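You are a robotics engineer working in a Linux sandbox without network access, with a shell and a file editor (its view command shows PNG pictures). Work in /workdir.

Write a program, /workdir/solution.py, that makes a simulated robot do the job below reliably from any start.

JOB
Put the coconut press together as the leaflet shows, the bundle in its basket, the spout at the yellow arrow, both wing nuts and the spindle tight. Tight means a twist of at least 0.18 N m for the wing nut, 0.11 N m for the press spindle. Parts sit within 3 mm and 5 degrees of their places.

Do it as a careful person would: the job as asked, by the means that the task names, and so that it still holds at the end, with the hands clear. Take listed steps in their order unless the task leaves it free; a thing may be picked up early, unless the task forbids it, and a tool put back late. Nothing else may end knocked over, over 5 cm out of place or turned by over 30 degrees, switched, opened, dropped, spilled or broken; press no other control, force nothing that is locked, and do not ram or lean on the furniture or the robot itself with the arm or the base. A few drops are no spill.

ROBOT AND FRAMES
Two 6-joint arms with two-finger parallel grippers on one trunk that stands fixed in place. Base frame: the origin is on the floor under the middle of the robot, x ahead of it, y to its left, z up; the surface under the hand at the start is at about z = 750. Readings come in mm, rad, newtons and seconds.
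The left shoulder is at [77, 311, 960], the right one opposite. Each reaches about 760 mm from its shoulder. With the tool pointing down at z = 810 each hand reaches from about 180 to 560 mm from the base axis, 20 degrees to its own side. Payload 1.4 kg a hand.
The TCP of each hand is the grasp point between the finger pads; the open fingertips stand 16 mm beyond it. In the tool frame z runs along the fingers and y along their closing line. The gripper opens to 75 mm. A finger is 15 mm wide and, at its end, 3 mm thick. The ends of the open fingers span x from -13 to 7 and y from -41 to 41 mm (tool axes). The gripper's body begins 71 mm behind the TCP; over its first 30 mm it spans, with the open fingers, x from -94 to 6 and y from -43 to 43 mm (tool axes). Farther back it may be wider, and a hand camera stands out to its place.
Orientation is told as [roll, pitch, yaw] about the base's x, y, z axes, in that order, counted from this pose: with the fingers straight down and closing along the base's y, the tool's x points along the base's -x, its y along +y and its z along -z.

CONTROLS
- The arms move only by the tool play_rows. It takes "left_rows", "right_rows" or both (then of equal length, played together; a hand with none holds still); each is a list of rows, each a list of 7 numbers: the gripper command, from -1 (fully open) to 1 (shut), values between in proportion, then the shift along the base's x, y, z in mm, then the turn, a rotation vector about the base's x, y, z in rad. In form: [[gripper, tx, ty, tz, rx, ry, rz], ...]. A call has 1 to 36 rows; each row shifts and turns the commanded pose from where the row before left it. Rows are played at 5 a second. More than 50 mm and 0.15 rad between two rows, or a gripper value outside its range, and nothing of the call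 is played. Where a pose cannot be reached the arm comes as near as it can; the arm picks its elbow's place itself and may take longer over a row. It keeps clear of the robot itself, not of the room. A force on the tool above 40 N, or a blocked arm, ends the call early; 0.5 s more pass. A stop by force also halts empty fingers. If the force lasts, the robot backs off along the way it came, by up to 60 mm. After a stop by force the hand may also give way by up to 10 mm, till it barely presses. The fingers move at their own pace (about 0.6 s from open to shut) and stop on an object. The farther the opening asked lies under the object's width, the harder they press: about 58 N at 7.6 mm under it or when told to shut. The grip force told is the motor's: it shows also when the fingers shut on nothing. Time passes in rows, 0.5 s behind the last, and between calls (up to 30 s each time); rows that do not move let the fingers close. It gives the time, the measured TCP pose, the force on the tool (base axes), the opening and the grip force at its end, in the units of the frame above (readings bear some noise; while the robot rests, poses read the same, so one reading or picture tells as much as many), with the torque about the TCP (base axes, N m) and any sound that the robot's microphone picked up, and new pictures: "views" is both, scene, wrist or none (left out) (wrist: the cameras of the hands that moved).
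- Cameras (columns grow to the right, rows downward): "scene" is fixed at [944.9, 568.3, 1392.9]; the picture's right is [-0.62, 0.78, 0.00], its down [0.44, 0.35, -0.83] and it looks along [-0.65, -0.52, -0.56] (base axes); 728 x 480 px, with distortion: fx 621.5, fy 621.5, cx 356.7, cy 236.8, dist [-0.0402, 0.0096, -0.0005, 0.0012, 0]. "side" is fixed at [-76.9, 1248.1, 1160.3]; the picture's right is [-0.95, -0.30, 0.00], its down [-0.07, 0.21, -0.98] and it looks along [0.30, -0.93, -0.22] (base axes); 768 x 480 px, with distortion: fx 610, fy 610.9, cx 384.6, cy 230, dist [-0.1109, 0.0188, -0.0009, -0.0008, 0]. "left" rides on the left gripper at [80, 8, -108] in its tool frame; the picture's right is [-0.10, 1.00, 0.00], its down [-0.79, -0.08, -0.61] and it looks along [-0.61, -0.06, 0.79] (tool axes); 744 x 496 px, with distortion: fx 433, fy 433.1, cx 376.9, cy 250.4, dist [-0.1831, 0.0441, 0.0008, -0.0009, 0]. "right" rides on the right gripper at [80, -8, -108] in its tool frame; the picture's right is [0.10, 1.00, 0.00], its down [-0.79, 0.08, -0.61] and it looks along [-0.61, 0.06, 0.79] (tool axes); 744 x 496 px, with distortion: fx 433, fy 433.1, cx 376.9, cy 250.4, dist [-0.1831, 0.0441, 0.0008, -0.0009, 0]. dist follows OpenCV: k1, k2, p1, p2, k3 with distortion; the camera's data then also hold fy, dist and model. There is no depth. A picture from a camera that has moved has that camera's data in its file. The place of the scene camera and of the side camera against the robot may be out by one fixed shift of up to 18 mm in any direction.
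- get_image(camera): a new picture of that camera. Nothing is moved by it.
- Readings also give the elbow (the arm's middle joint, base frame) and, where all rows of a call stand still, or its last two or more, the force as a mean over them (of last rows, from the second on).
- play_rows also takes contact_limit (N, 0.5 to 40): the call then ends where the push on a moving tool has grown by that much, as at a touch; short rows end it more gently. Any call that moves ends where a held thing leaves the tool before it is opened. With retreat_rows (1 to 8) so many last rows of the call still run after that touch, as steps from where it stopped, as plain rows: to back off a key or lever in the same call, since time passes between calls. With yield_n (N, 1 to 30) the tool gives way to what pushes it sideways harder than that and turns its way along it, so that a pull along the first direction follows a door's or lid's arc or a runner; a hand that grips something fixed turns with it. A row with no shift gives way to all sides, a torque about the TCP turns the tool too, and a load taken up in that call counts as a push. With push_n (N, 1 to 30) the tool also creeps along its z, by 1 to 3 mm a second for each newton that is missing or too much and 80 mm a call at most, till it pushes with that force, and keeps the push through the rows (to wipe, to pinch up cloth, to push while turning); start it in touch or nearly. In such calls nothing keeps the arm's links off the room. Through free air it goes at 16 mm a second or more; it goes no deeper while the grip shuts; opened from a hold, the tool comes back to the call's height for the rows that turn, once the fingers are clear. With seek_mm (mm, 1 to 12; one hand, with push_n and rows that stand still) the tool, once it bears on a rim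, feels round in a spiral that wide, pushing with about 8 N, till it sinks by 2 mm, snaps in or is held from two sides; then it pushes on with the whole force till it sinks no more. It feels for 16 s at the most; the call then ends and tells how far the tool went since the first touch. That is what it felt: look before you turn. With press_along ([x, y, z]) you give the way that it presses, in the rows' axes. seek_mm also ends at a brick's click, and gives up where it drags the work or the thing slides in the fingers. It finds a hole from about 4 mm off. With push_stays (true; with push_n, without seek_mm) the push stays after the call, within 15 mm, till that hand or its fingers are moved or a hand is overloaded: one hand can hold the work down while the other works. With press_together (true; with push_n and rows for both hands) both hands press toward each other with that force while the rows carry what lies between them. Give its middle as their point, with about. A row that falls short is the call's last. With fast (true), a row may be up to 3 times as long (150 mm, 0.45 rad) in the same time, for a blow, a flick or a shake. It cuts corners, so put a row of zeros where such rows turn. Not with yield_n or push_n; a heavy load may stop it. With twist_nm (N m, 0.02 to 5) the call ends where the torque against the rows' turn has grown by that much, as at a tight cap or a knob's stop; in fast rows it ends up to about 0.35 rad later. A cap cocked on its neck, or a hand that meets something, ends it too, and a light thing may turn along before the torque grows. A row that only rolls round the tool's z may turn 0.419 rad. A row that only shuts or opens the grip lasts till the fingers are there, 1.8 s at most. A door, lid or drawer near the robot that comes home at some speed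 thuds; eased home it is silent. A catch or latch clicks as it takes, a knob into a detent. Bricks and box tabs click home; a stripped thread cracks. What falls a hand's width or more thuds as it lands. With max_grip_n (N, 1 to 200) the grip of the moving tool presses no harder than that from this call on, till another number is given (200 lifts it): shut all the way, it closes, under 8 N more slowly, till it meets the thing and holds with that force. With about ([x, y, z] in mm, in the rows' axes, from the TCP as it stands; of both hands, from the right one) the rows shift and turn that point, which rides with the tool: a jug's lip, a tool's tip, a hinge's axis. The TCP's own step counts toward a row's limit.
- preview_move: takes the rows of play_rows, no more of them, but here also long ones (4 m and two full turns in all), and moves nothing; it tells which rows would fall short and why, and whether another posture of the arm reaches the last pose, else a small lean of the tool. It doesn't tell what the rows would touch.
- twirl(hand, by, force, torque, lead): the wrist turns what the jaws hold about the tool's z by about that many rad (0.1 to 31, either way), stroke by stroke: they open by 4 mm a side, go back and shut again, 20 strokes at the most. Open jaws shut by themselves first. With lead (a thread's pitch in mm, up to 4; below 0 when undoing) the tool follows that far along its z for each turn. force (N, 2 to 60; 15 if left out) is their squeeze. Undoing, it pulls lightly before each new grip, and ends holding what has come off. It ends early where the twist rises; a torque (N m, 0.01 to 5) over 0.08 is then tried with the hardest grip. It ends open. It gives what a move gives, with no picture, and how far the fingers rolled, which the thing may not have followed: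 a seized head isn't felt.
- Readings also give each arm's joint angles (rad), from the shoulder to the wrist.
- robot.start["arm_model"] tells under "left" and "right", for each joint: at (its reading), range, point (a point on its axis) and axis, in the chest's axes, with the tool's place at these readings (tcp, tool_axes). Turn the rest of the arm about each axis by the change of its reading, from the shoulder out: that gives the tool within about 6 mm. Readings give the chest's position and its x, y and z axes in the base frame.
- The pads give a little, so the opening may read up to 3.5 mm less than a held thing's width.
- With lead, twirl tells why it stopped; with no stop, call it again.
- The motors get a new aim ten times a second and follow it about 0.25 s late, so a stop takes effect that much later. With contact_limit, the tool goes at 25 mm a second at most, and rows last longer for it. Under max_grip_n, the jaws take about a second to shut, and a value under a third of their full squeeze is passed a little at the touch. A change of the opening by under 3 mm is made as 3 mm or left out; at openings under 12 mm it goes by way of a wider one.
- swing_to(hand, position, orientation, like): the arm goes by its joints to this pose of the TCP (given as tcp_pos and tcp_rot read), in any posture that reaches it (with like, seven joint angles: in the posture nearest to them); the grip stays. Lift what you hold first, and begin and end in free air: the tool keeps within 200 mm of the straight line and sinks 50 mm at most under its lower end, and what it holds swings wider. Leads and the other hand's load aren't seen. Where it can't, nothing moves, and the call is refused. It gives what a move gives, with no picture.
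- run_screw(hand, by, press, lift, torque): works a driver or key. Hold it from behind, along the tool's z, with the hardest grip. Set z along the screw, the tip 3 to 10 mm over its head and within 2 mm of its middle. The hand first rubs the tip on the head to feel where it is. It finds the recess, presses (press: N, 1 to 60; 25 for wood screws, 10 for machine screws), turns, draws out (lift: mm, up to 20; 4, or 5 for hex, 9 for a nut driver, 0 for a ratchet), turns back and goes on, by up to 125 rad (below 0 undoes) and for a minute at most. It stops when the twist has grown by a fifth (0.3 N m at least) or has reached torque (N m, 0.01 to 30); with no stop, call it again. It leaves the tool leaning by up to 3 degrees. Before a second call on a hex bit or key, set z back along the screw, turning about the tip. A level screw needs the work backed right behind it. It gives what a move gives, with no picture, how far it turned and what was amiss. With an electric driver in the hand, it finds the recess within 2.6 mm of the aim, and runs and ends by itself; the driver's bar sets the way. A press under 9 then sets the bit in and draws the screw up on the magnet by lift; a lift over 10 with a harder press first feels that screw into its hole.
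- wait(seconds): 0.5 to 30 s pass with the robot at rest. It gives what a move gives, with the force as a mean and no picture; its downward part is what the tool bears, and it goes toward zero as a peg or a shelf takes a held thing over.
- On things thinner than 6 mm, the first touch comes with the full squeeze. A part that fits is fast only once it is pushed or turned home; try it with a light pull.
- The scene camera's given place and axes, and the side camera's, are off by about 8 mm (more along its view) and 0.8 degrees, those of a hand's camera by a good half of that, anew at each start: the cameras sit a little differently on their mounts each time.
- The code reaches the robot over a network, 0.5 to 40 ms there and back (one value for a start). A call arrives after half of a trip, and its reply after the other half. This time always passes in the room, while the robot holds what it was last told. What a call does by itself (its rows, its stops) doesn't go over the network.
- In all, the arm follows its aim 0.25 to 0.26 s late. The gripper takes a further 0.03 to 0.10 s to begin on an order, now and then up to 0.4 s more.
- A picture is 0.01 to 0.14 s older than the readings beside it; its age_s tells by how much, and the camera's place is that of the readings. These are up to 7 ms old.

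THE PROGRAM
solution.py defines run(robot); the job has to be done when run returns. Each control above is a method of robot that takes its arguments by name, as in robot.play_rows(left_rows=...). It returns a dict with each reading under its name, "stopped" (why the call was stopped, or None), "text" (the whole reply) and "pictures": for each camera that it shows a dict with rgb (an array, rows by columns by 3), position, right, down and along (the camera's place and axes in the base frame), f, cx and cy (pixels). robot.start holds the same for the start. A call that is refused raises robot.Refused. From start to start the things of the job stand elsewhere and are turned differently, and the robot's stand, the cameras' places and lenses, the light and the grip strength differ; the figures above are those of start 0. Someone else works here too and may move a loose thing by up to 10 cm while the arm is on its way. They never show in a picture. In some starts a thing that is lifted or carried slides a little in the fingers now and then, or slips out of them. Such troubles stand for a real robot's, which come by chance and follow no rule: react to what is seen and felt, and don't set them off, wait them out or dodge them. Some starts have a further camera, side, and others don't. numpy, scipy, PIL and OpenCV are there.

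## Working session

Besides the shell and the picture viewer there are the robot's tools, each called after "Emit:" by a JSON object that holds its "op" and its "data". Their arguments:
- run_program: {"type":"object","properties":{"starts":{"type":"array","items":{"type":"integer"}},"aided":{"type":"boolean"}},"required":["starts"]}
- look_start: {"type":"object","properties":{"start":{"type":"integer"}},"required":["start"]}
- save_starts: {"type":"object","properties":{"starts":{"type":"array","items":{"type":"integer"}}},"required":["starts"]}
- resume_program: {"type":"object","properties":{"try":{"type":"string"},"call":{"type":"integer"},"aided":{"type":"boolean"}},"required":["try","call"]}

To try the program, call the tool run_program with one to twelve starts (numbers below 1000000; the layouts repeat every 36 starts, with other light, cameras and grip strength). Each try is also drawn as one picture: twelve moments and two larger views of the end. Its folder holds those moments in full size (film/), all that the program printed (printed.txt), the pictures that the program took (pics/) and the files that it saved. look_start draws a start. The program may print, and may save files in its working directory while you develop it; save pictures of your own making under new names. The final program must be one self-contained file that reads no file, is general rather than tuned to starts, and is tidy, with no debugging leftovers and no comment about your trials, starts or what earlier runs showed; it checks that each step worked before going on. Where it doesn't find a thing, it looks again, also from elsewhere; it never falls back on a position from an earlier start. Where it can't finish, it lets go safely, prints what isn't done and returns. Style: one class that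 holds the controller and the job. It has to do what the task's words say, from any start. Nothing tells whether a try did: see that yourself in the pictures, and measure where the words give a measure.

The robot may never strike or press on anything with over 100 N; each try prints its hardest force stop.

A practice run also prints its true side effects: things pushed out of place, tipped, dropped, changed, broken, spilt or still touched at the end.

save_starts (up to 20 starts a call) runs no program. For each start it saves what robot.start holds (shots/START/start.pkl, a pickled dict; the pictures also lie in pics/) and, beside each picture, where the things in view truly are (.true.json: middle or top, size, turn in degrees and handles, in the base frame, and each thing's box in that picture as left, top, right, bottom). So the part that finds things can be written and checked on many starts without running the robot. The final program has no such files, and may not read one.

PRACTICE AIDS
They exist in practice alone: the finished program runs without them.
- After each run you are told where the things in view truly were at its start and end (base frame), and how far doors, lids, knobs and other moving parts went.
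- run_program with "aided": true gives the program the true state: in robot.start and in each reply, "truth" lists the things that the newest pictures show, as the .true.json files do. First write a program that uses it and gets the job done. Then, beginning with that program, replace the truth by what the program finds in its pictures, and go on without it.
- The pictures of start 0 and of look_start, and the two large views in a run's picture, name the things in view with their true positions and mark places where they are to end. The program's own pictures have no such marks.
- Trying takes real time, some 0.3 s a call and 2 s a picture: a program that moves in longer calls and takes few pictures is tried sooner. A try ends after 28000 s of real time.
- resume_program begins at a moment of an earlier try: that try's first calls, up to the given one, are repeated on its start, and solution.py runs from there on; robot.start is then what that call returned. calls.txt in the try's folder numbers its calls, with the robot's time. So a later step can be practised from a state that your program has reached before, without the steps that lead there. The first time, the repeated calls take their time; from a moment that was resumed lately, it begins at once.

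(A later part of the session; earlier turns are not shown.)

```bash
cd /workdir; for s in 24 27; do grep -E "torque_on|tighten|TEXT" runs/025_start$s/log.txt | sed -E 's/ cpu.*//; s/.*torque_on.*=> ([-0-9.]+) o([0-9.]+)/\1/; s/.*TEXT play_rows stopped in (row [0-9]+).*: (the [a-z]+ [a-z]+).*/[\1 \2]/; s/ *[0-9]+ +[0-9.]+ tighten (.*)/\1\n/' | tr '\n' ' ' | sed 's/  /\n/g'; done | cut -c1-200 | head -30; W=150 tools/lg 025_start27 29 | grep -E "=====|False|HELD|lose|put_down|no free" | grep -v -E "stroke|tighten" | sed 's/ cpu.*//' | cut -c1-130 | head -40
```

```text
[row 3 the torque grew] 0.03 0.06 0.03 0.06 0.06 right first nut => False
[row 4 the torque grew] 0.04 0.07 0.05 0.08 0.03 right first nut => False
[row 24 the torque grew] 0.09 0.18 0.24 0.30 0.33 0.38 0.43 0.54 right first nut => True
[row 3 the torque grew] 0.04 0.08 0.04 0.05 0.02 right second nut => False
[row 3 the torque grew] 0.25 0.35 0.31 0.36 0.43 0.49 right second nut => True
[row 27 the torque grew] 0.28 0.39 0.50 right spindle => True
 384
624.5 TEXT play_rows right hand out of reach, approached as far as the arm can: row 10 (row 10: the arm would meet the other arm; short by 2.0 mm and 0.192 rad)
386
626.6 TEXT play_rows right hand out of reach, approached as far as the arm can: row 2 (row 2: the arm would meet the other arm; short by 6.0 mm and 0.0 rad)
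392
637.5 TEXT play_rows right hand out of reach, approached as far as the arm can: row 6 (row 6: the arm would meet the other arm; short by 1.0 mm and 0.052 rad)
396
645.1 TEXT play_rows right hand out of reach, approached as far as the arm can: row 6 (row 6: the arm would meet the other arm; short by 2.0 mm and 0.227 rad)
398
647.4 TEXT play_rows right hand out of reach, approached as far as the arm can: row 2 (row 2: the arm would meet the other arm; short by 6.0 mm and 0.0 rad)
416
680.2 TEXT play_rows right hand out of reach, approached as far as the arm can: row 7 (row 7: the arm would meet the other arm; short by 2.0 mm and 0.14 rad)
420
687.7 TEXT play_rows right hand out of reach, approached as far as the arm can: row 7 (row 7: the arm would meet the other arm; short by 2.0 mm and 0.192 rad)
434
712.4 TEXT play_rows the right forearm leant on something, up to 4 N [row 4 the torque grew] 0.06 0.09 0.07 0.06 0.02 right first nut => False
 498
812.3 TEXT play_rows right hand out of reach, approached as far as the arm can: row 11 (row 11: the arm would meet the other arm; short by 2.0 mm and 0.175 rad) | the right forearm leant on something,
499
813.2 TEXT play_rows the right forearm leant on something, up to 6 N
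500
816.8 TEXT play_rows the right forearm leant on something, up to 5 N
516
849.7 TEXT play_rows right hand out of reach, approached as far as the arm can: row 16 (row 16: the arm would meet the other arm; short by 1.0 mm and 0.052 rad) [row 6 the held thing] [row 3 the torqu
  33   92.4 ===== pan
  51  120.0 put_down left => None
  68  144.1 put_down left => None
 100  188.4 ===== basket
 127  228.1 ===== bundle
 145  270.9 put_down left => None
 179  312.0 ===== plate
 212  364.6 ===== first tube
 247  422.3 ===== second tube
 278  469.8 set_in right second tube => ('HELD', '[-87.1 1.2 173.8] y60.7 l1.0')
 304  499.2 ===== beam
 340  554.5 ===== first nut
 531  878.2 regrip right first nut => False yaw -90 lean 34 o61.8 [0.1 1.0 4.9 0.8 -1.0 -29.0] [85.2 -0.8 146.9 -] y80.3 l0.5
 540  891.7 regrip right first nut => False yaw -90 lean 34 o62.1 [-1.0 0.4 11.7 -0.1 0.0 -33.4] [85.3 -0.8 147.3 -] y80.6 l0.9
 552  905.5 ===== second nut
 700 1170.9 ===== spindle
```

```bash
cd /workdir; W=150 tools/lg 025_start27 517 552 | sed 's/ cpu.*//; s/right first nut//; s/the commanded pose.*//' | cut -c1-130 | head -50;  grep -E "torque_on|tighten" runs/025_start27/log.txt | awk '$1>552' | sed -E 's/ cpu.*//; s/.*torque_on.*=> ([-0-9.]+) o([0-9.]+)/\1/' | tr '\n' ' ' | cut -c1-600
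```

```text
 521  857.6 regrip  => True yaw 90 lean 23 o48.6 [1.4 2.3 -3.7 1.1 -1.0 0.3] [85.6 -0.3 147.5 -0] y-124.7 l0.8
 522  861.9 stroke  first nut => False 89 F[-3.5 -3.4  0.7] M[-0.02  0.02  0.1 ] o48.6
 527  869.0 regrip  => True yaw 180 lean 23 o18.9 [2.3 2.3 -3.2 1.0 -1.3 0.0] [85.6 -0.3 147.1] y146.1 l0.6
 528  873.6 stroke  first nut => False 97 F[-2.  -1.8  2.1] M[0.03 0.13 0.29] o19.5
 531  878.2 regrip  => False yaw -90 lean 34 o61.8 [0.1 1.0 4.9 0.8 -1.0 -29.0] [85.2 -0.8 146.9 -] y80.3 l0.5
 536  884.9 regrip  => True yaw -90 lean 34 o48.6 [0.4 1.1 -4.7 1.5 -0.2 0.2] [85.4 -1.0 147.1 -] y79.9 l0.4
 537  887.7 TEXT play_rows stopped in row 6 (right hand): the held thing left the tool; 
 537  887.7 stroke  first nut => False 119 F[-0.2  0.5  0.1] M[-0.05 -0.02 -0.17] o9.6
 540  891.7 regrip  => False yaw -90 lean 34 o62.1 [-1.0 0.4 11.7 -0.1 0.0 -33.4] [85.3 -0.8 147.3 -] y80.6 l0.9
 545  898.2 regrip  => True yaw -90 lean 23 o48.6 [-0.1 -0.6 0.1 -0.2 -0.1 0.3] [85.4 -0.9 147.1 -] y80.2 l0.8
 546  899.2 TEXT play_rows stopped in row 3 (right hand): the torque grew by the amount asked; 
 547  900.1 torque_on  => 0.35 o48.6
 548  901.1 torque_on  => 0.61 o48.6
 549  902.0 tighten  => True
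 549  902.0 stroke  first nut => True 119 F[-1.4 -1.  -1. ] M[ 0.01  0.01 -0.08] o48.6
 552  905.5 screw first nut => True
 552  905.5 ===== second nut
0.04 0.07 0.03 0.09 0.04  601  979.3 tighten left second nut => False 0.02 0.03 0.08 0.04 0.03  673 1116.7 tighten left second nut => False 0.19 0.24 0.36 0.44 0.49  697 1167.1 tighten left second nut => True 0.06 0.08 0.08 0.08 0.09  824 1372.2 tighten left spindle => False 0.55 0.76  839 1399.0 tighten left spindle => True 
```

```bash
cd /workdir; W=150 tools/lg 025_start27 800 | sed 's/ cpu.*//; s/left spindle//; s/the commanded pose.*//' | grep -v torque_on | cut -c1-130 | head -24;  W=150 tools/lg 025_start24 330 432 | sed 's/ cpu.*//; s/right first nut//; s/the commanded pose.*//' | grep -E "regrip|stroke" | cut -c1-130 | head -40
```

```text
 800 1335.3 stroke  spindle => False 89 F[-4.5  1.1  1. ] M[-0.02  0.21  0.07] o22.7
 805 1342.5 regrip  => True yaw -0 lean 34 o23.0 [-0.3 0.3 -0.7 -0.1 0.1 0.7] [0.6 0.6 135.8 -0] y-59.7 l0.2
 806 1345.4 stroke  spindle => False 134 F[-3.6  0.7 -1.5] M[0.03 0.16 0.04] o23.0
 811 1352.9 regrip  => True yaw 135 lean 34 o22.7 [-0.4 0.2 -0.3 -0.4 0.0 0.7] [0.7 0.7 134.5 ] y167.6 l0.1
 812 1356.2 stroke  spindle => False 142 F[-2.3  2.7 -1.4] M[-0.12 -0.22  0.  ] o22.7
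 817 1363.0 regrip  => True yaw -135 lean 34 o22.7 [-0.3 0.8 -1.1 -0.0 -0.1 0.4] [0.7 0.7 133.0 ] y26.3 l0.1
 818 1366.7 TEXT play_rows stopped in row 11 (left hand): the torque grew by the amount asked; 
 824 1372.2 tighten  => False
 824 1372.2 stroke  spindle => False 89 F[0.7 0.3 1.2] M[ 0.02  0.04 -0.01] o22.7
 829 1379.1 regrip  => True yaw -15 lean 34 o22.7 [-0.1 0.4 -1.5 -0.3 -0.0 0.3] [0.8 0.7 132.1 ] y-42.0 l0.1
 830 1386.8 stroke  spindle => False 142 F[-1.8  0.8 -0.3] M[0.01 0.21 0.  ] o22.7
 835 1394.1 regrip  => True yaw 135 lean 41 o22.7 [0.3 0.3 -1.8 -0.2 0.0 0.3] [0.7 0.7 130.8 ] y177.7 l0.2
 836 1396.3 TEXT play_rows stopped in row 6 (left hand): the torque grew by the amount asked; 
 839 1399.0 tighten  => True
 839 1399.0 stroke  spindle => True 149 F[-1.6  0.5 -1.1] M[ 0.16 -0.01  0.26] o22.7
 842 1402.6 screw spindle => True
 843 1405.9 travel l [ 303.  411. 1048.]  err [3.0 -0.2 4.3 0.5 -0.8 0.1]
 843 1405.9
 332  564.3 regrip  => True yaw -0 lean 11 o18.9 [-0.5 0.3 -2.2 0.1 -0.0 -0.1] [85.0 -0.0 155.9 -0] y-120.0 l0.5
 333  568.9 stroke  first nut => False 216 F[-2.4 -4.2 -0.1] M[ 0.   -0.08  0.08] o18.9
 338  577.3 regrip  => True yaw 180 lean 11 o19.0 [0.7 0.3 -2.5 0.1 -0.4 0.2] [85.0 -0.0 155.0] y24.2 l0.8
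 339  580.7 stroke  first nut => False 179 F[-2.8 -1.3 -0.8] M[-0.06 -0.13  0.06] o19.0
 344  589.1 regrip  => True yaw -0 lean 11 o19.0 [0.2 -0.1 -0.8 0.2 -0.3 -0.1] [85.0 -0.0 154.3 -] y-155.0 l0.8
 345  593.4 stroke  first nut => False 186 F[-0.9 -0.9  0.1] M[-0.09 -0.06  0.06] o19.0
 350  601.6 regrip  => True yaw 180 lean 11 o19.0 [0.1 -0.1 -1.8 0.3 -0.4 -0.0] [84.9 -0.1 153.5] y19.2 l0.8
 351  606.6 stroke  first nut => False 179 F[ 0.  -0.8  0.3] M[-0.17  0.11  0.07] o18.9
 356  615.0 regrip  => True yaw -0 lean 11 o19.0 [0.8 0.0 -2.0 0.2 -0.4 -0.1] [84.9 -0.1 152.8 -] y-159.1 l0.8
 357  619.9 stroke  first nut => False 179 F[-2.4 -3.9 -0.4] M[-0.13 -0.01  0.04] o18.9
 362  628.1 regrip  => True yaw 180 lean 11 o18.9 [0.1 0.6 -1.3 -0.0 -0.1 0.0] [84.8 -0.1 152.1] y22.3 l0.9
 363  632.2 stroke  first nut => False 179 F[-0.4 -0.2  0.5] M[-0.29  0.1   0.02] o19.0
 368  640.9 regrip  => True yaw -0 lean 11 o19.0 [0.8 -0.6 -2.4 -0.0 -0.2 -0.1] [84.8 -0.1 151.4 -] y-156.3 l1.0
 369  644.2 stroke  first nut => False 179 F[-2.  -1.7  0.4] M[-0.11 -0.05  0.05] o19.0
 374  652.3 regrip  => True yaw 180 lean 11 o19.0 [0.5 0.2 -1.8 0.1 -0.2 0.1] [84.7 -0.2 150.8] y25.4 l1.0
 375  656.5 stroke  first nut => False 186 F[0.8 1.3 0.6] M[ 0.07 -0.09  0.09] o19.0
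 380  665.0 regrip  => True yaw -0 lean 11 o19.0 [0.4 0.2 0.3 0.2 -0.5 -0.1] [84.6 -0.2 150.0 -] y-160.4 l1.0
 381  670.0 stroke  first nut => False 179 F[0.4 0.2 0.5] M[-0.17  0.03  0.05] o18.9
 386  678.1 regrip  => True yaw 180 lean 11 o19.0 [0.4 0.1 0.4 0.3 -0.4 0.1] [84.6 -0.2 149.4] y21.6 l1.0
 387  683.5 stroke  first nut => False 179 F[-1.5 -1.4 -1.2] M[-0.27  0.14  0.05] o19.0
 392  691.9 regrip  => True yaw -0 lean 11 o19.0 [0.8 -0.1 -1.8 -0.0 -0.4 0.2] [84.6 -0.3 148.7 -] y-156.5 l1.1
 399  698.8 stroke  first nut => False 179 F[-0.5 -1.   0.3] M[-0.06  0.12 -0.03] o19.0
 404  704.8 regrip  => True yaw -0 lean 11 o18.9 [0.2 1.1 0.0 0.1 -0.1 0.3] [84.5 -0.3 148.5 -] y-176.3 l1.1
 411  711.7 stroke  first nut => False 164 F[-0.1  1.   0.4] M[ 0.    0.22 -0.03] o19.0
 416  717.9 regrip  => True yaw -0 lean 11 o19.0 [0.3 -0.4 -1.3 -0.2 -0.1 0.5] [84.7 -0.1 148.2 ] y162.4 l1.1
 417  725.2 stroke  first nut => False 142 F[0.8 1.6 2.3] M[-0.06 -0.02  0.06] o19.0
 422  734.0 regrip  => True yaw 180 lean 11 o19.1 [1.2 -0.6 -2.2 0.0 -0.2 0.4] [84.6 -0.0 147.8] y21.8 l1.3
 432  751.8 stroke  first nut => True 179 F[-0.8  0.4  0.1] M[-0.15  0.27  0.05] o19.2
```

```bash
cd /workdir; wc -l src/*.py 2>/dev/null || wc -l tools/src/*.py; ls tools; ls runs | tail -20
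```

```text
  288 src/a_geom.py
  194 src/b_edges.py
  124 src/c_hand.py
  141 src/d_parts.py
   95 src/e_search.py
  152 src/f_belief.py
  129 src/g_move.py
  213 src/h_look.py
  153 src/i_grasp.py
   85 src/j_fit.py
   91 src/k_screw.py
   62 src/l_job.py
 1727 total
G.pkl
V.pkl
V5.pkl
aid.py
ba.pkl
ba.py
basefit.py
build.py
crops.py
dev.py
e1.py
e10.py
e11.py
e2.py
e3.py
e4.py
e5.py
e6.py
e7.py
e8.py
e9.py
ed.py
env.py
fing.py
full.py
kin.py
kinfit.py
lg
lib0.py
mock.py
models.py
mont.py
mount.pkl
rep.py
replay.py
sv.py
t.py
t2.py
truth.py
023_start5
023_start6
023_start7
023_start8
023_start9
024_start12
024_start13
024_start14
024_start15
024_start16
024_start17
024_start18
024_start19
024_start20
024_start21
024_start22
024_start23
025_start24
025_start25
025_start27
```

```bash
cd /workdir; cat src/a_geom.py src/b_edges.py
```

```text
from contextlib import suppress
from itertools import accumulate, product
from types import SimpleNamespace as Record

import cv2
import numpy as np
from scipy.linalg import block_diag
from scipy.spatial import ConvexHull
from scipy.spatial.transform import Rotation

norm = np.linalg.norm
X, Y, Z = np.eye(3)


# ---------------------------------------------------------------- poses (4 x 4, mm and rad)

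def unit(v):
    return v / np.maximum(norm(v, axis=-1, keepdims=True), 1e-9)


def turn(vector):
    return Rotation.from_rotvec(np.reshape(vector, (-1, 3))).as_matrix().reshape(np.shape(vector) + (3,))


def turn_of(matrix):
    return Rotation.from_matrix(matrix).as_rotvec()


def pose(at=(0, 0, 0), axes=np.eye(3)):
    at, axes = np.asarray(at, float), np.asarray(axes, float)
    T = np.zeros(np.broadcast_shapes(at.shape[:-1], axes.shape[:-2]) + (4, 4))
    T[..., :3, :3], T[..., :3, 3], T[..., 3, 3] = axes, at, 1
    return T


def spun(vector):
    return pose(axes=turn(vector))


def inverse(T):
    return np.linalg.inv(T)


def carry(T, points):
    """Points taken along by a pose, or by each of many poses."""
    return np.asarray(points, float) @ np.swapaxes(T[..., :3, :3], -1, -2) + (T[..., None, :3, 3] if T.ndim > 2
                                                                              else T[:3, 3])


def nudged(T, step):
    """T shifted by step[:3] and turned about its own origin by step[3:], both in the outer axes."""
    return pose(T[:3, 3] + step[..., :3], turn(step[..., 3:]) @ T[:3, :3])


def step_between(A, B):
    return np.r_[B[:3, 3] - A[:3, 3], turn_of(B[:3, :3] @ A[:3, :3].T)]


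def turn_onto(a, b):
    """The shortest turn that takes direction a to direction b."""
    return unit(np.cross(a, b)) * np.arctan2(norm(np.cross(a, b)), a @ b)


def wrapped(angle):
    return (angle + np.pi) % (2 * np.pi) - np.pi


def yaw_of(T):
    return np.arctan2(T[1, 0], T[0, 0])


def lean_of(T):
    return np.arccos(np.clip(T[2, 2], -1, 1))


def lever(arm):
    """Turns the step of a pose into the step of a point that rides on it at the end of this arm."""
    return np.block([[np.eye(3), np.cross(arm, np.eye(3))], [np.zeros((3, 3)), np.eye(3)]])


def raised(T, height):
    return pose(np.multiply.outer(height, Z)) @ T


def about_z(angles):
    return spun(np.multiply.outer(angles, Z))


def circle(count):
    return np.arange(count) * 2 * np.pi / count


def between(knots, where):
    """Rows on the straight lines from knot to knot; where counts in knots."""
    return np.stack([np.interp(where, np.arange(len(knots)), column) for column in np.transpose(knots)], -1)


# ---------------------------------------------------------------- solids

def drum(radius, low, high, paint, bore=0., top=None, at=np.eye(4)):
    """A cylinder or cone along z, x^2 + y^2 <= a + b z + c z^2; with a bore it has a wall of even thickness."""
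    slope = 0. if top is None else (top - radius) / (high - low)
    start, wall = radius - slope * low, radius - bore if bore else 0.
    return Record(kind='drum', paint=paint, at=at, back=inverse(at), low=low, high=high, wall=wall, slope=slope,
                  start=start, quadrics=[(r * r, 2 * r * slope, slope ** 2) for r in (start, start - wall)])


def ball(radius, middle, paint):
    return Record(kind='ball', paint=paint, at=pose(middle), back=inverse(pose(middle)), low=-radius, high=radius,
                  wall=0., quadrics=[(radius ** 2, 0., -1.)])


def hull(corners, paint, rounding=0.):
    corners = np.array(corners, float)
    mesh = ConvexHull(corners)
    planes = mesh.equations
    creases = [corners[np.delete(mesh.simplices[i], k)] for i, around in enumerate(mesh.neighbors)
               for k, j in enumerate(around) if i < j and planes[i, :3] @ planes[j, :3] < .94]
    return Record(kind='hull', paint=paint, corners=corners, creases=np.array(creases), rounding=rounding,
                  planes=planes[np.unique(planes.round(3) + 0., axis=0, return_index=True)[1]])


def block(xs, ys, zs, paint, rounding=0.):
    return hull([(x, y, z) for x in xs for y in ys for z in zs], paint, rounding)


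def telltale(solid):
    """Marks a solid that has to be seen to know a thing and its heading."""
    solid.telltale = True
    return solid


def distance(solid, points):
    """Signed distance from the points to a solid; beside a hull's edges it errs on the short side."""
    if solid.kind == 'hull':
        return (points @ solid.planes[:, :3].T + solid.planes[:, 3]).max(-1)
    p = carry(solid.back, points)
    if solid.kind == 'ball':
        return norm(p, axis=-1) - solid.high
    r, z = np.hypot(p[..., 0], p[..., 1]), p[..., 2]
    across = r - solid.start - solid.slope * np.clip(z, solid.low, solid.high)
    if solid.wall:
        across = np.maximum(across, -across - solid.wall)
    along = np.maximum(solid.low - z, z - solid.high)
    return np.minimum(np.maximum(across, along), 0) + np.hypot(np.maximum(across, 0), np.maximum(along, 0))


def first_hit(solid, eye, rays):
    """How far each unit ray from the eye goes before it meets the solid (inf if it does not)."""
    with np.errstate(divide='ignore', invalid='ignore'):
        if solid.kind == 'hull':
            rate = rays @ solid.planes[:, :3].T
            t = -(solid.planes[:, :3] @ eye + solid.planes[:, 3]) / rate
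            enter, leave = np.where(rate < 0, t, -np.inf).max(1), np.where(rate >= 0, t, np.inf).min(1)
            return np.where((enter < leave) & (enter > 0), enter, np.inf)
        e, d = carry(solid.back, eye), rays @ solid.back[:3, :3].T
        t0, t1 = (solid.low - e[2]) / d[:, 2], (solid.high - e[2]) / d[:, 2]
        enter, leave = np.maximum(np.minimum(t0, t1), 0), np.maximum(t0, t1)
        terms = [(d[:, 0] ** 2 + d[:, 1] ** 2 - c * d[:, 2] ** 2, d[:, :2] @ e[:2] - (b / 2 + c * e[2]) * d[:, 2],
                  e[:2] @ e[:2] - a - b * e[2] - c * e[2] ** 2) for a, b, c in solid.quadrics]
        A, B, C = terms[0]
        t = np.where((A * enter + 2 * B) * enter + C <= 0, enter, (-B - np.sqrt(B * B - A * C)) / A)
        good = t >= enter
        if solid.wall:
            A, B, C = terms[1]
            t = np.where((A * t + 2 * B) * t + C < 0, (np.sqrt(B * B - A * C) - B) / A, t)
            good &= t >= enter
        return np.where(good & (t <= leave), t, np.inf)


def along_lines(lines, spacing):
    """Points and tangents along straight lines given by their two ends."""
    span = lines[:, 1] - lines[:, 0]
    counts = np.maximum(np.round(norm(span, axis=1) / spacing), 1).astype(int)
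    which = np.repeat(np.arange(len(lines)), counts)
    share = (np.arange(len(which)) - (np.cumsum(counts) - counts)[which] + .5) / counts[which]
    return lines[which, 0] + share[:, None] * span[which], unit(span)[which]


def along_circle(radius, z, spacing):
    angles = circle(max(int(2 * np.pi * radius / spacing), 8))
    c, s = np.cos(angles), np.sin(angles)
    return np.stack([radius * c, radius * s, z + 0 * c], 1), np.stack([-s, c, 0 * c], 1)


def contour(solid, eye, spacing):
    """Points and tangents of a solid's creases and of its outline as seen from the eye."""
    if solid.kind == 'hull':
        return along_lines(solid.creases, spacing)
    e = carry(solid.back, eye)
    if solid.kind == 'ball':
        ahead = solid.high ** 2 / norm(e)
        frame = solid.at @ spun(turn_onto(Z, unit(e)))
        pieces = [along_circle(np.sqrt(max(solid.high ** 2 - ahead ** 2, 0)), ahead, spacing)]
    else:
        frame = solid.at
        ends = [(solid.start + solid.slope * z, z) for z in (solid.low, solid.high)]
        pieces = [along_circle(r, z, spacing) for outer, z in ends for r in {outer, outer - solid.wall} if r > 1]
        cosine = (solid.start + solid.slope * e[2]) / max(np.hypot(e[0], e[1]), 1e-6)
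        if abs(cosine) < 1:
            sides = np.arctan2(e[1], e[0]) + np.arccos(cosine) * np.array([1, -1])
            pieces.append(along_lines(np.array([[(r * np.cos(a), r * np.sin(a), z) for r, z in ends]
                                                for a in sides]), spacing))
    points, tangents = (np.concatenate(part) for part in zip(*pieces))
    return carry(frame, points), tangents @ frame[:3, :3].T


def thinned(points, spacing):
    return points[np.unique(np.round(points / spacing), axis=0, return_index=True)[1]]


def shape(solids, **more):
    """Solids that make one rigid thing, with points on its skin and a box and a ball that bound it."""
    eyes = carry(about_z(circle(6)), [[900., 100., 300.]])[:, 0]
    points = np.vstack([contour(solid, eye, 4)[0] for solid in solids for eye in eyes])
    middle = (points.min(0) + points.max(0)) / 2
    return Record(solids=solids, middle=middle, half=np.ptp(points, axis=0) / 2, skin=thinned(points, 9),
                  radius=norm(points - middle, axis=1).max() + 3, **more)


def cast(bodies, eye, rays):
    """Range and paint of what each ray meets first among the bodies, which are pairs of a pose and a shape."""
    ranges, paints = np.full(len(rays), np.inf), np.full(len(rays), '', 'U8')
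    for T, body in bodies:
        toward = carry(T, body.middle) - eye
        rows = np.flatnonzero(toward @ toward - (rays @ toward) ** 2 < body.radius ** 2)
        if len(rows):
            local_eye, local_rays = carry(inverse(T), eye), rays[rows] @ T[:3, :3]
            for solid in body.solids:
                t = first_hit(solid, local_eye, local_rays)
                nearer = t < ranges[rows]
                ranges[rows[nearer]], paints[rows[nearer]] = t[nearer], solid.paint
    return ranges, paints


def clearance(bodies, points, radii=0., most=30.):
    """For each set of balls (the last axis but one of points), the room between them and the bodies."""
    room = np.broadcast_to(most + radii, points.shape[:-1]).flatten()
    flat = points.reshape(-1, 3)
    low, high = flat.min(0, initial=np.inf), flat.max(0, initial=-np.inf)
    for T, body in bodies:
        middle = carry(T, body.middle)
        if norm(middle - np.clip(middle, low, high)) < body.radius + most + np.max(radii):
            local = carry(inverse(T), flat)
            x, y, z = (np.abs(local - body.middle) - body.half).T
            rows = np.flatnonzero((x < room) & (y < room) & (z < room))
            if len(rows):
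                room[rows] = np.min([room[rows]] + [distance(solid, local[rows]) for solid in body.solids], 0)
    return (room.reshape(points.shape[:-1]) - radii).min(-1)


# ---------------------------------------------------------------- cameras

def to_pixels(lens, points):
    """Pixels of points given in the camera's frame; what is behind it lands far outside the picture."""
    fx, fy, cx, cy, k1, k2, p1, p2, k3 = lens
    depth = np.maximum(points[..., 2], 1e-3)
    x, y = np.clip(points[..., 0] / depth, -3, 3), np.clip(points[..., 1] / depth, -3, 3)
    rr = np.minimum(x * x + y * y, 2.2)
    gain = 1 + rr * (k1 + rr * (k2 + rr * k3))
    return np.stack([fx * (x * gain + 2 * p1 * x * y + p2 * (rr + 2 * x * x)) + cx,
                     fy * (y * gain + 2 * p2 * x * y + p1 * (rr + 2 * y * y)) + cy], -1)


def to_rays(lens, pixels):
    pixels = np.asarray(pixels, float)
    rays = np.concatenate([(pixels - lens[2:4]) / lens[:2], np.ones(pixels.shape[:-1] + (1,))], -1)
    for _ in range(12):
        rays[..., :2] += (pixels - to_pixels(lens, rays)) / lens[:2]
    return unit(rays)


def lens_of(picture):
    return np.r_[picture['f'], picture.get('fy', picture['f']), picture['cx'], picture['cy'],
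                 picture.get('dist', np.zeros(5))]


def told_pose(picture):
    axes = np.array([picture['right'], picture['down'], picture['along']]).T
    return pose(picture['position'], turn(turn_of(axes)))


def sample(image, pixels):
    flat = np.asarray(pixels, np.float32).reshape(-1, 2)
    padded = np.resize(flat, (-(-len(flat) // 512), 512, 2))
    values = cv2.remap(image, padded, None, cv2.INTER_LINEAR, borderMode=cv2.BORDER_REPLICATE)
    return values.reshape((-1,) + image.shape[2:])[:len(flat)].reshape(np.shape(pixels)[:-1] + image.shape[2:])


# ---------------------------------------------------------------- matching edges in pictures

def ramp(value, low, high):
    return np.clip((value - low) / (high - low), 0, 1)


def paint_share(paint, rgb):
    """How much (0 to 1) the colours look like a paint."""
    r, g, b = np.moveaxis(np.log(rgb + 8), -1, 0)
    if paint == 'green':
        return ramp(g - r, .03, .22)
    if paint == 'brass':
        return ramp(g - b - 1.3 * np.abs(r - g), .15, .42)
    if paint == 'red':
        return ramp(r - g - 1.2 * np.abs(g - b), .12, .45)
    if paint == 'black':
        return ramp(-np.maximum(r, g), -5., -4.55) * ramp(-np.abs(r - g), -.36, -.22)
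    if paint == 'pale':
        return ramp(-np.abs(r - g), -.175, -.1) * ramp(g, 4.2, 4.7)
    return np.ones(r.shape)


def prepare(picture, arm):
    """A picture of a hand's camera with its lens and its colour gradients."""
    rgb = cv2.GaussianBlur(np.asarray(picture['rgb'], np.float32), (0, 0), .7)
    return Record(picture=picture, arm=arm, rgb=rgb, lens=lens_of(picture), size=np.array(rgb.shape[1::-1]),
                  dx=cv2.Sobel(rgb, -1, 1, 0, scale=1 / 8), dy=cv2.Sobel(rgb, -1, 0, 1, scale=1 / 8))


def in_picture(view, pixels, margin=3):
    return ((pixels > margin) & (pixels < view.size - 1 - margin)).all(-1)


def project_edges(view, camera, T, points, tangents):
    """Pixels and normals of edge points, and how far they move along these per step of their pose T."""
    world = carry(T, points)
    local = carry(inverse(camera), world)
    pixels = to_pixels(view.lens, local)
    rates = (to_pixels(view.lens, local[:, None] + .05 * camera[:3, :3]) - pixels[:, None]) / .05
    heading = np.einsum('ni,nij->nj', tangents @ T[:3, :3].T, rates)
    normals = unit(heading[:, ::-1] * [1, -1])
    pull = np.einsum('nij,nj->ni', rates, normals)
    return Record(world=world, tangents=tangents, pixels=pixels, normals=normals, length=norm(heading, axis=1),
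                  rates=np.hstack([pull, np.cross(world - T[:3, 3], pull)]))


def subset(record, chosen):
    return Record(**{name: value[chosen] for name, value in vars(record).items()})


def edge_candidates(view, edges, reach):
    """For each edge point, the offsets along its normal at which the picture has a fitting edge, and their worth."""
    steps = np.arange(-reach - 2, reach + 3)
    spots = edges.pixels[:, None] + steps[:, None] * edges.normals[:, None]
    aside = 1.5 * edges.normals[:, None, ::-1] * [1, -1]
    dx, dy = ((sample(d, spots) + sample(d, spots + aside) + sample(d, spots - aside)) / 3 for d in (view.dx, view.dy))
    nx, ny = edges.normals.T[:, :, None, None]
    rgb = sample(view.rgb, spots)
    rise = dx * nx + dy * ny
    size, skew = (norm(d - .55 * d.mean(-1, keepdims=True), axis=-1) for d in (rise, dx * ny - dy * nx))
    clean = np.maximum(size - skew, 0)
    worth = clean ** 2 / (clean ** 2 + (1.2 + rgb.mean(-1) / 70) ** 2)
    for paint in set(edges.paint) - {'steel'}:
        rows = edges.paint == paint
        if paint in ('shade', 'black'):
            worth[rows] *= np.where(rise[rows].sum(-1) > 0, 1, .1)
        if paint != 'shade':
            share = paint_share(paint, rgb[rows])
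            inside = np.maximum(np.roll(share, 2, 1), np.roll(share, 3, 1))
            outside = np.minimum(np.roll(share, -2, 1), np.roll(share, -3, 1))
            worth[rows] *= (.15 + .85 * inside) * (1 - (.3 if paint == 'black' else .7) * outside)
    left, middle, right = size[:, 1:-3], size[:, 2:-2], size[:, 3:-1]
    worth = worth[:, 2:-2] * ((middle > left) & (middle >= right))
    worth *= np.minimum(1, 1.6 * middle / (cv2.dilate(size, np.ones((1, 9)))[:, 2:-2] + 1e-6))
    offsets = steps[2:-2] + np.clip((right - left) / np.maximum(4 * middle - 2 * left - 2 * right, 1e-6), -.5, .5)
    best = np.argsort(-worth, axis=1)[:, :3 + reach // 6]
    return np.take_along_axis(offsets, best, 1), np.take_along_axis(worth, best, 1)


DICE = np.random.default_rng(0).normal(size=(1200, 7)) * (np.arange(1200) > 0)[:, None]


def match_edges(view, edges, spread, mean=np.zeros(6), reach=None):
    """The step of a pose (a priori mean, with covariance spread) that lays its edges on those of the picture.

    A seventh unknown lets outlines look a little fatter or thinner than they are."""
    values, vectors = np.linalg.eigh(spread)
    root = vectors * np.sqrt(np.maximum(values, 1e-12))
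    rates = np.hstack([edges.rates @ root, .2 * edges.outline[:, None]])
    shift = edges.rates @ mean
    blur = np.percentile(norm(rates, axis=1), 80)
    start = np.r_[np.linalg.solve(root, -mean), 0]
    wide = reach is None
    offsets, worth = edge_candidates(view, edges, int(np.clip(3 * blur + 3, 4, 60)) if wide else reach)
    offsets = offsets - shift[:, None]
    weight = edges.weight * min(1, 60 / edges.weight.sum())

    def nearest(guesses, width):
        miss = offsets - (guesses @ rates.T)[..., None]
        vote = worth * np.exp(-.5 * np.minimum((miss / width) ** 2, 50))
        pick = vote.argmax(-1)[..., None]
        return np.take_along_axis(miss, pick, -1)[..., 0], np.take_along_axis(vote, pick, -1)[..., 0]

    def refine(guesses, first_width):
        for width in np.r_[first_width, np.geomspace(first_width, .8, 8)]:
            miss, vote = nearest(guesses, width)
            pull = vote * weight * edges.trust / (.55 * width) ** 2
            normal = np.swapaxes(pull[..., None] * rates, 1, 2) @ rates + np.eye(7)
            guesses = guesses + np.linalg.solve(normal, ((pull * miss) @ rates - guesses)[..., None])[..., 0]
        best = np.argmax(nearest(guesses, 1.2)[1] @ weight - .12 * (guesses ** 2).sum(1))
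        return guesses[best], normal[best]

    guess, scatter = start, 1.2 * np.eye(7)
    for _ in range(2 if wide and blur > .8 else 0):
        width = max(1.5, .2 * np.percentile(norm(rates @ scatter, axis=1), 80))
        throws = guess + DICE @ scatter.T
        grid = np.arange(-64, 65)
        table = (worth[..., None] * np.exp(-.5 * np.minimum(((offsets[..., None] - grid) / width) ** 2, 50))).max(1)
        cells = np.clip(np.round(throws @ rates.T), -64, 64).astype(int) + 64
        merit = table[np.arange(len(table)), cells] @ weight - .12 * (throws ** 2).sum(1)
        guess, normal = refine(np.vstack([guess, throws[np.argsort(-merit)[:14]]]), width)
        scatter = np.linalg.cholesky(np.linalg.inv(.5 * np.eye(7) + normal / 200))
    guess = refine(guess[None], 1.5)[0]
    miss, vote = (a[0] for a in nearest(guess[None], 1.))
    step = mean + root @ guess[:6]
    full = np.hstack([edges.rates, rates[:, 6:]])
    pull = vote * weight * edges.trust / .45 ** 2
    normal = full.T @ (pull[:, None] * full)
    vector = full.T @ (pull * (miss + full @ np.r_[step, guess[6]]))
    fat = normal[:6, 6] / (normal[6, 6] + 1)
    return Record(step=step, match=vote @ weight / weight.sum(), votes=vote, misses=miss,
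                  surprise=norm(guess), information=normal[:6, :6] - np.outer(fat, normal[6, :6]),
                  vector=vector[:6] - fat * vector[6])


def visible_edges(view, camera, T, body, others=(), most=400):
    """The edge points of a body that the camera should see; the normals of outline points point outward."""
    eye = camera[:3, 3]
    scale = norm(carry(T, body.middle) - eye) / view.lens[0]
    pieces = [contour(solid, carry(inverse(T), eye), max(3.5 * scale, 1.2)) for solid in body.solids]
    points, tangents = (np.concatenate(part) for part in zip(*pieces))
    edges = project_edges(view, camera, T, points, tangents)
    counts = [len(piece[0]) for piece in pieces]
    for name in ('paint', 'rounding', 'telltale'):
        setattr(edges, name, np.repeat([getattr(solid, name, False) for solid in body.solids], counts))
    share = np.cumsum(np.minimum(edges.length * scale, 1))
    edges = subset(edges, in_picture(view, edges.pixels) & (np.diff(np.floor(share), prepend=-1) > 0))
    away = norm(edges.world - eye, axis=1)
    aside = edges.rates[:, :3] / np.maximum(norm(edges.rates[:, :3], axis=1, keepdims=True) ** 2, 1e-9)
    rays = unit(np.vstack([edges.world + k * aside for k in (0, 1, -1)]) - eye)
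    ranges, paints = (a.reshape(3, -1) for a in cast([(T, body), *others], eye, rays))
    behind = ranges - away
    edges.outline = (behind[1:].max(0) > 4 + 6 * scale) * 1.
    side = np.where(behind[1] >= behind[2], 1., -1.)
    own = paints == edges.paint
    side = np.where((edges.outline == 0) & (own[1] != own[2]), np.where(own[2], 1., -1.), side)
    shaded = np.zeros(paints.shape, bool)
    if 'green' in edges.paint:
        above = carry(inverse(T), eye + np.minimum(ranges, 1e4).reshape(-1, 1) * rays + .1 * Z)
        clear = np.min([distance(solid, above) for solid in body.solids if solid.paint == 'green'], 0)
        shaded = (paints == 'green') & (clear.reshape(3, -1) < .05)
        side = np.where((edges.outline == 0) & own[1] & own[2] & (shaded[1] != shaded[2]), 2. * shaded[2] - 1, side)
    edges.normals, edges.rates = edges.normals * side[:, None], edges.rates * side[:, None]
    inset = edges.outline * edges.rounding * (np.abs(unit(aside) @ T[:3, :3]).sum(1) - 1)
    edges.pixels = edges.pixels - (inset * norm(edges.rates[:, :3], axis=1))[:, None] * edges.normals
    distinct = np.where(side > 0, paints[1], paints[2]) != edges.paint
    wall = np.where(side > 0, shaded[2], shaded[1]) & (edges.paint == 'green')
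    glare = (edges.paint == 'brass') & (rays[:len(away), 2] < -.93)
    edges.paint = np.where(wall, 'shade', np.where(distinct & ~glare, edges.paint, 'steel'))
    edges.trust = np.where(wall, .15, np.where(edges.outline > 0, 1., .4))
    edges.weight = np.where(distinct, 1., np.where(edges.outline > 0, .7, getattr(body, 'creases', .5)))
    seen = np.flatnonzero((behind[0] > -.6) & (behind[1:].min(0) > -4 - 6 * scale) & (edges.weight > 0))
    return subset(edges, seen[np.unique(np.linspace(0, len(seen) - 1, min(most, len(seen))).astype(int))])


def fit_shape(view, camera, T, body, spread, others=()):
    """The pose near T at which a body's edges lie on those of the picture; None if too little of it is in view."""
    found, reach, fit = T, None, None
    for _ in range(4):
        edges = visible_edges(view, camera, found, body, others)
        if len(edges.weight) < 25:
            return None
        fit = match_edges(view, edges, spread, step_between(found, T), reach)
        fit.vector = fit.vector + fit.information @ step_between(T, found)
        fit.T, fit.edges = nudged(found, fit.step), edges
        moved = np.abs(edges.rates @ fit.step).max()
        if moved < 1.5:
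            break
        found, reach = fit.T, None if moved > 8 else 4
    fit.telltale = fit.votes[edges.telltale].sum() / (edges.telltale.sum() + 3)
    fit.shown = min(1., edges.weight.sum() / 50)
    fit.margin = fit.match - body.match - .25 * (1 - fit.shown)
    return fit
```

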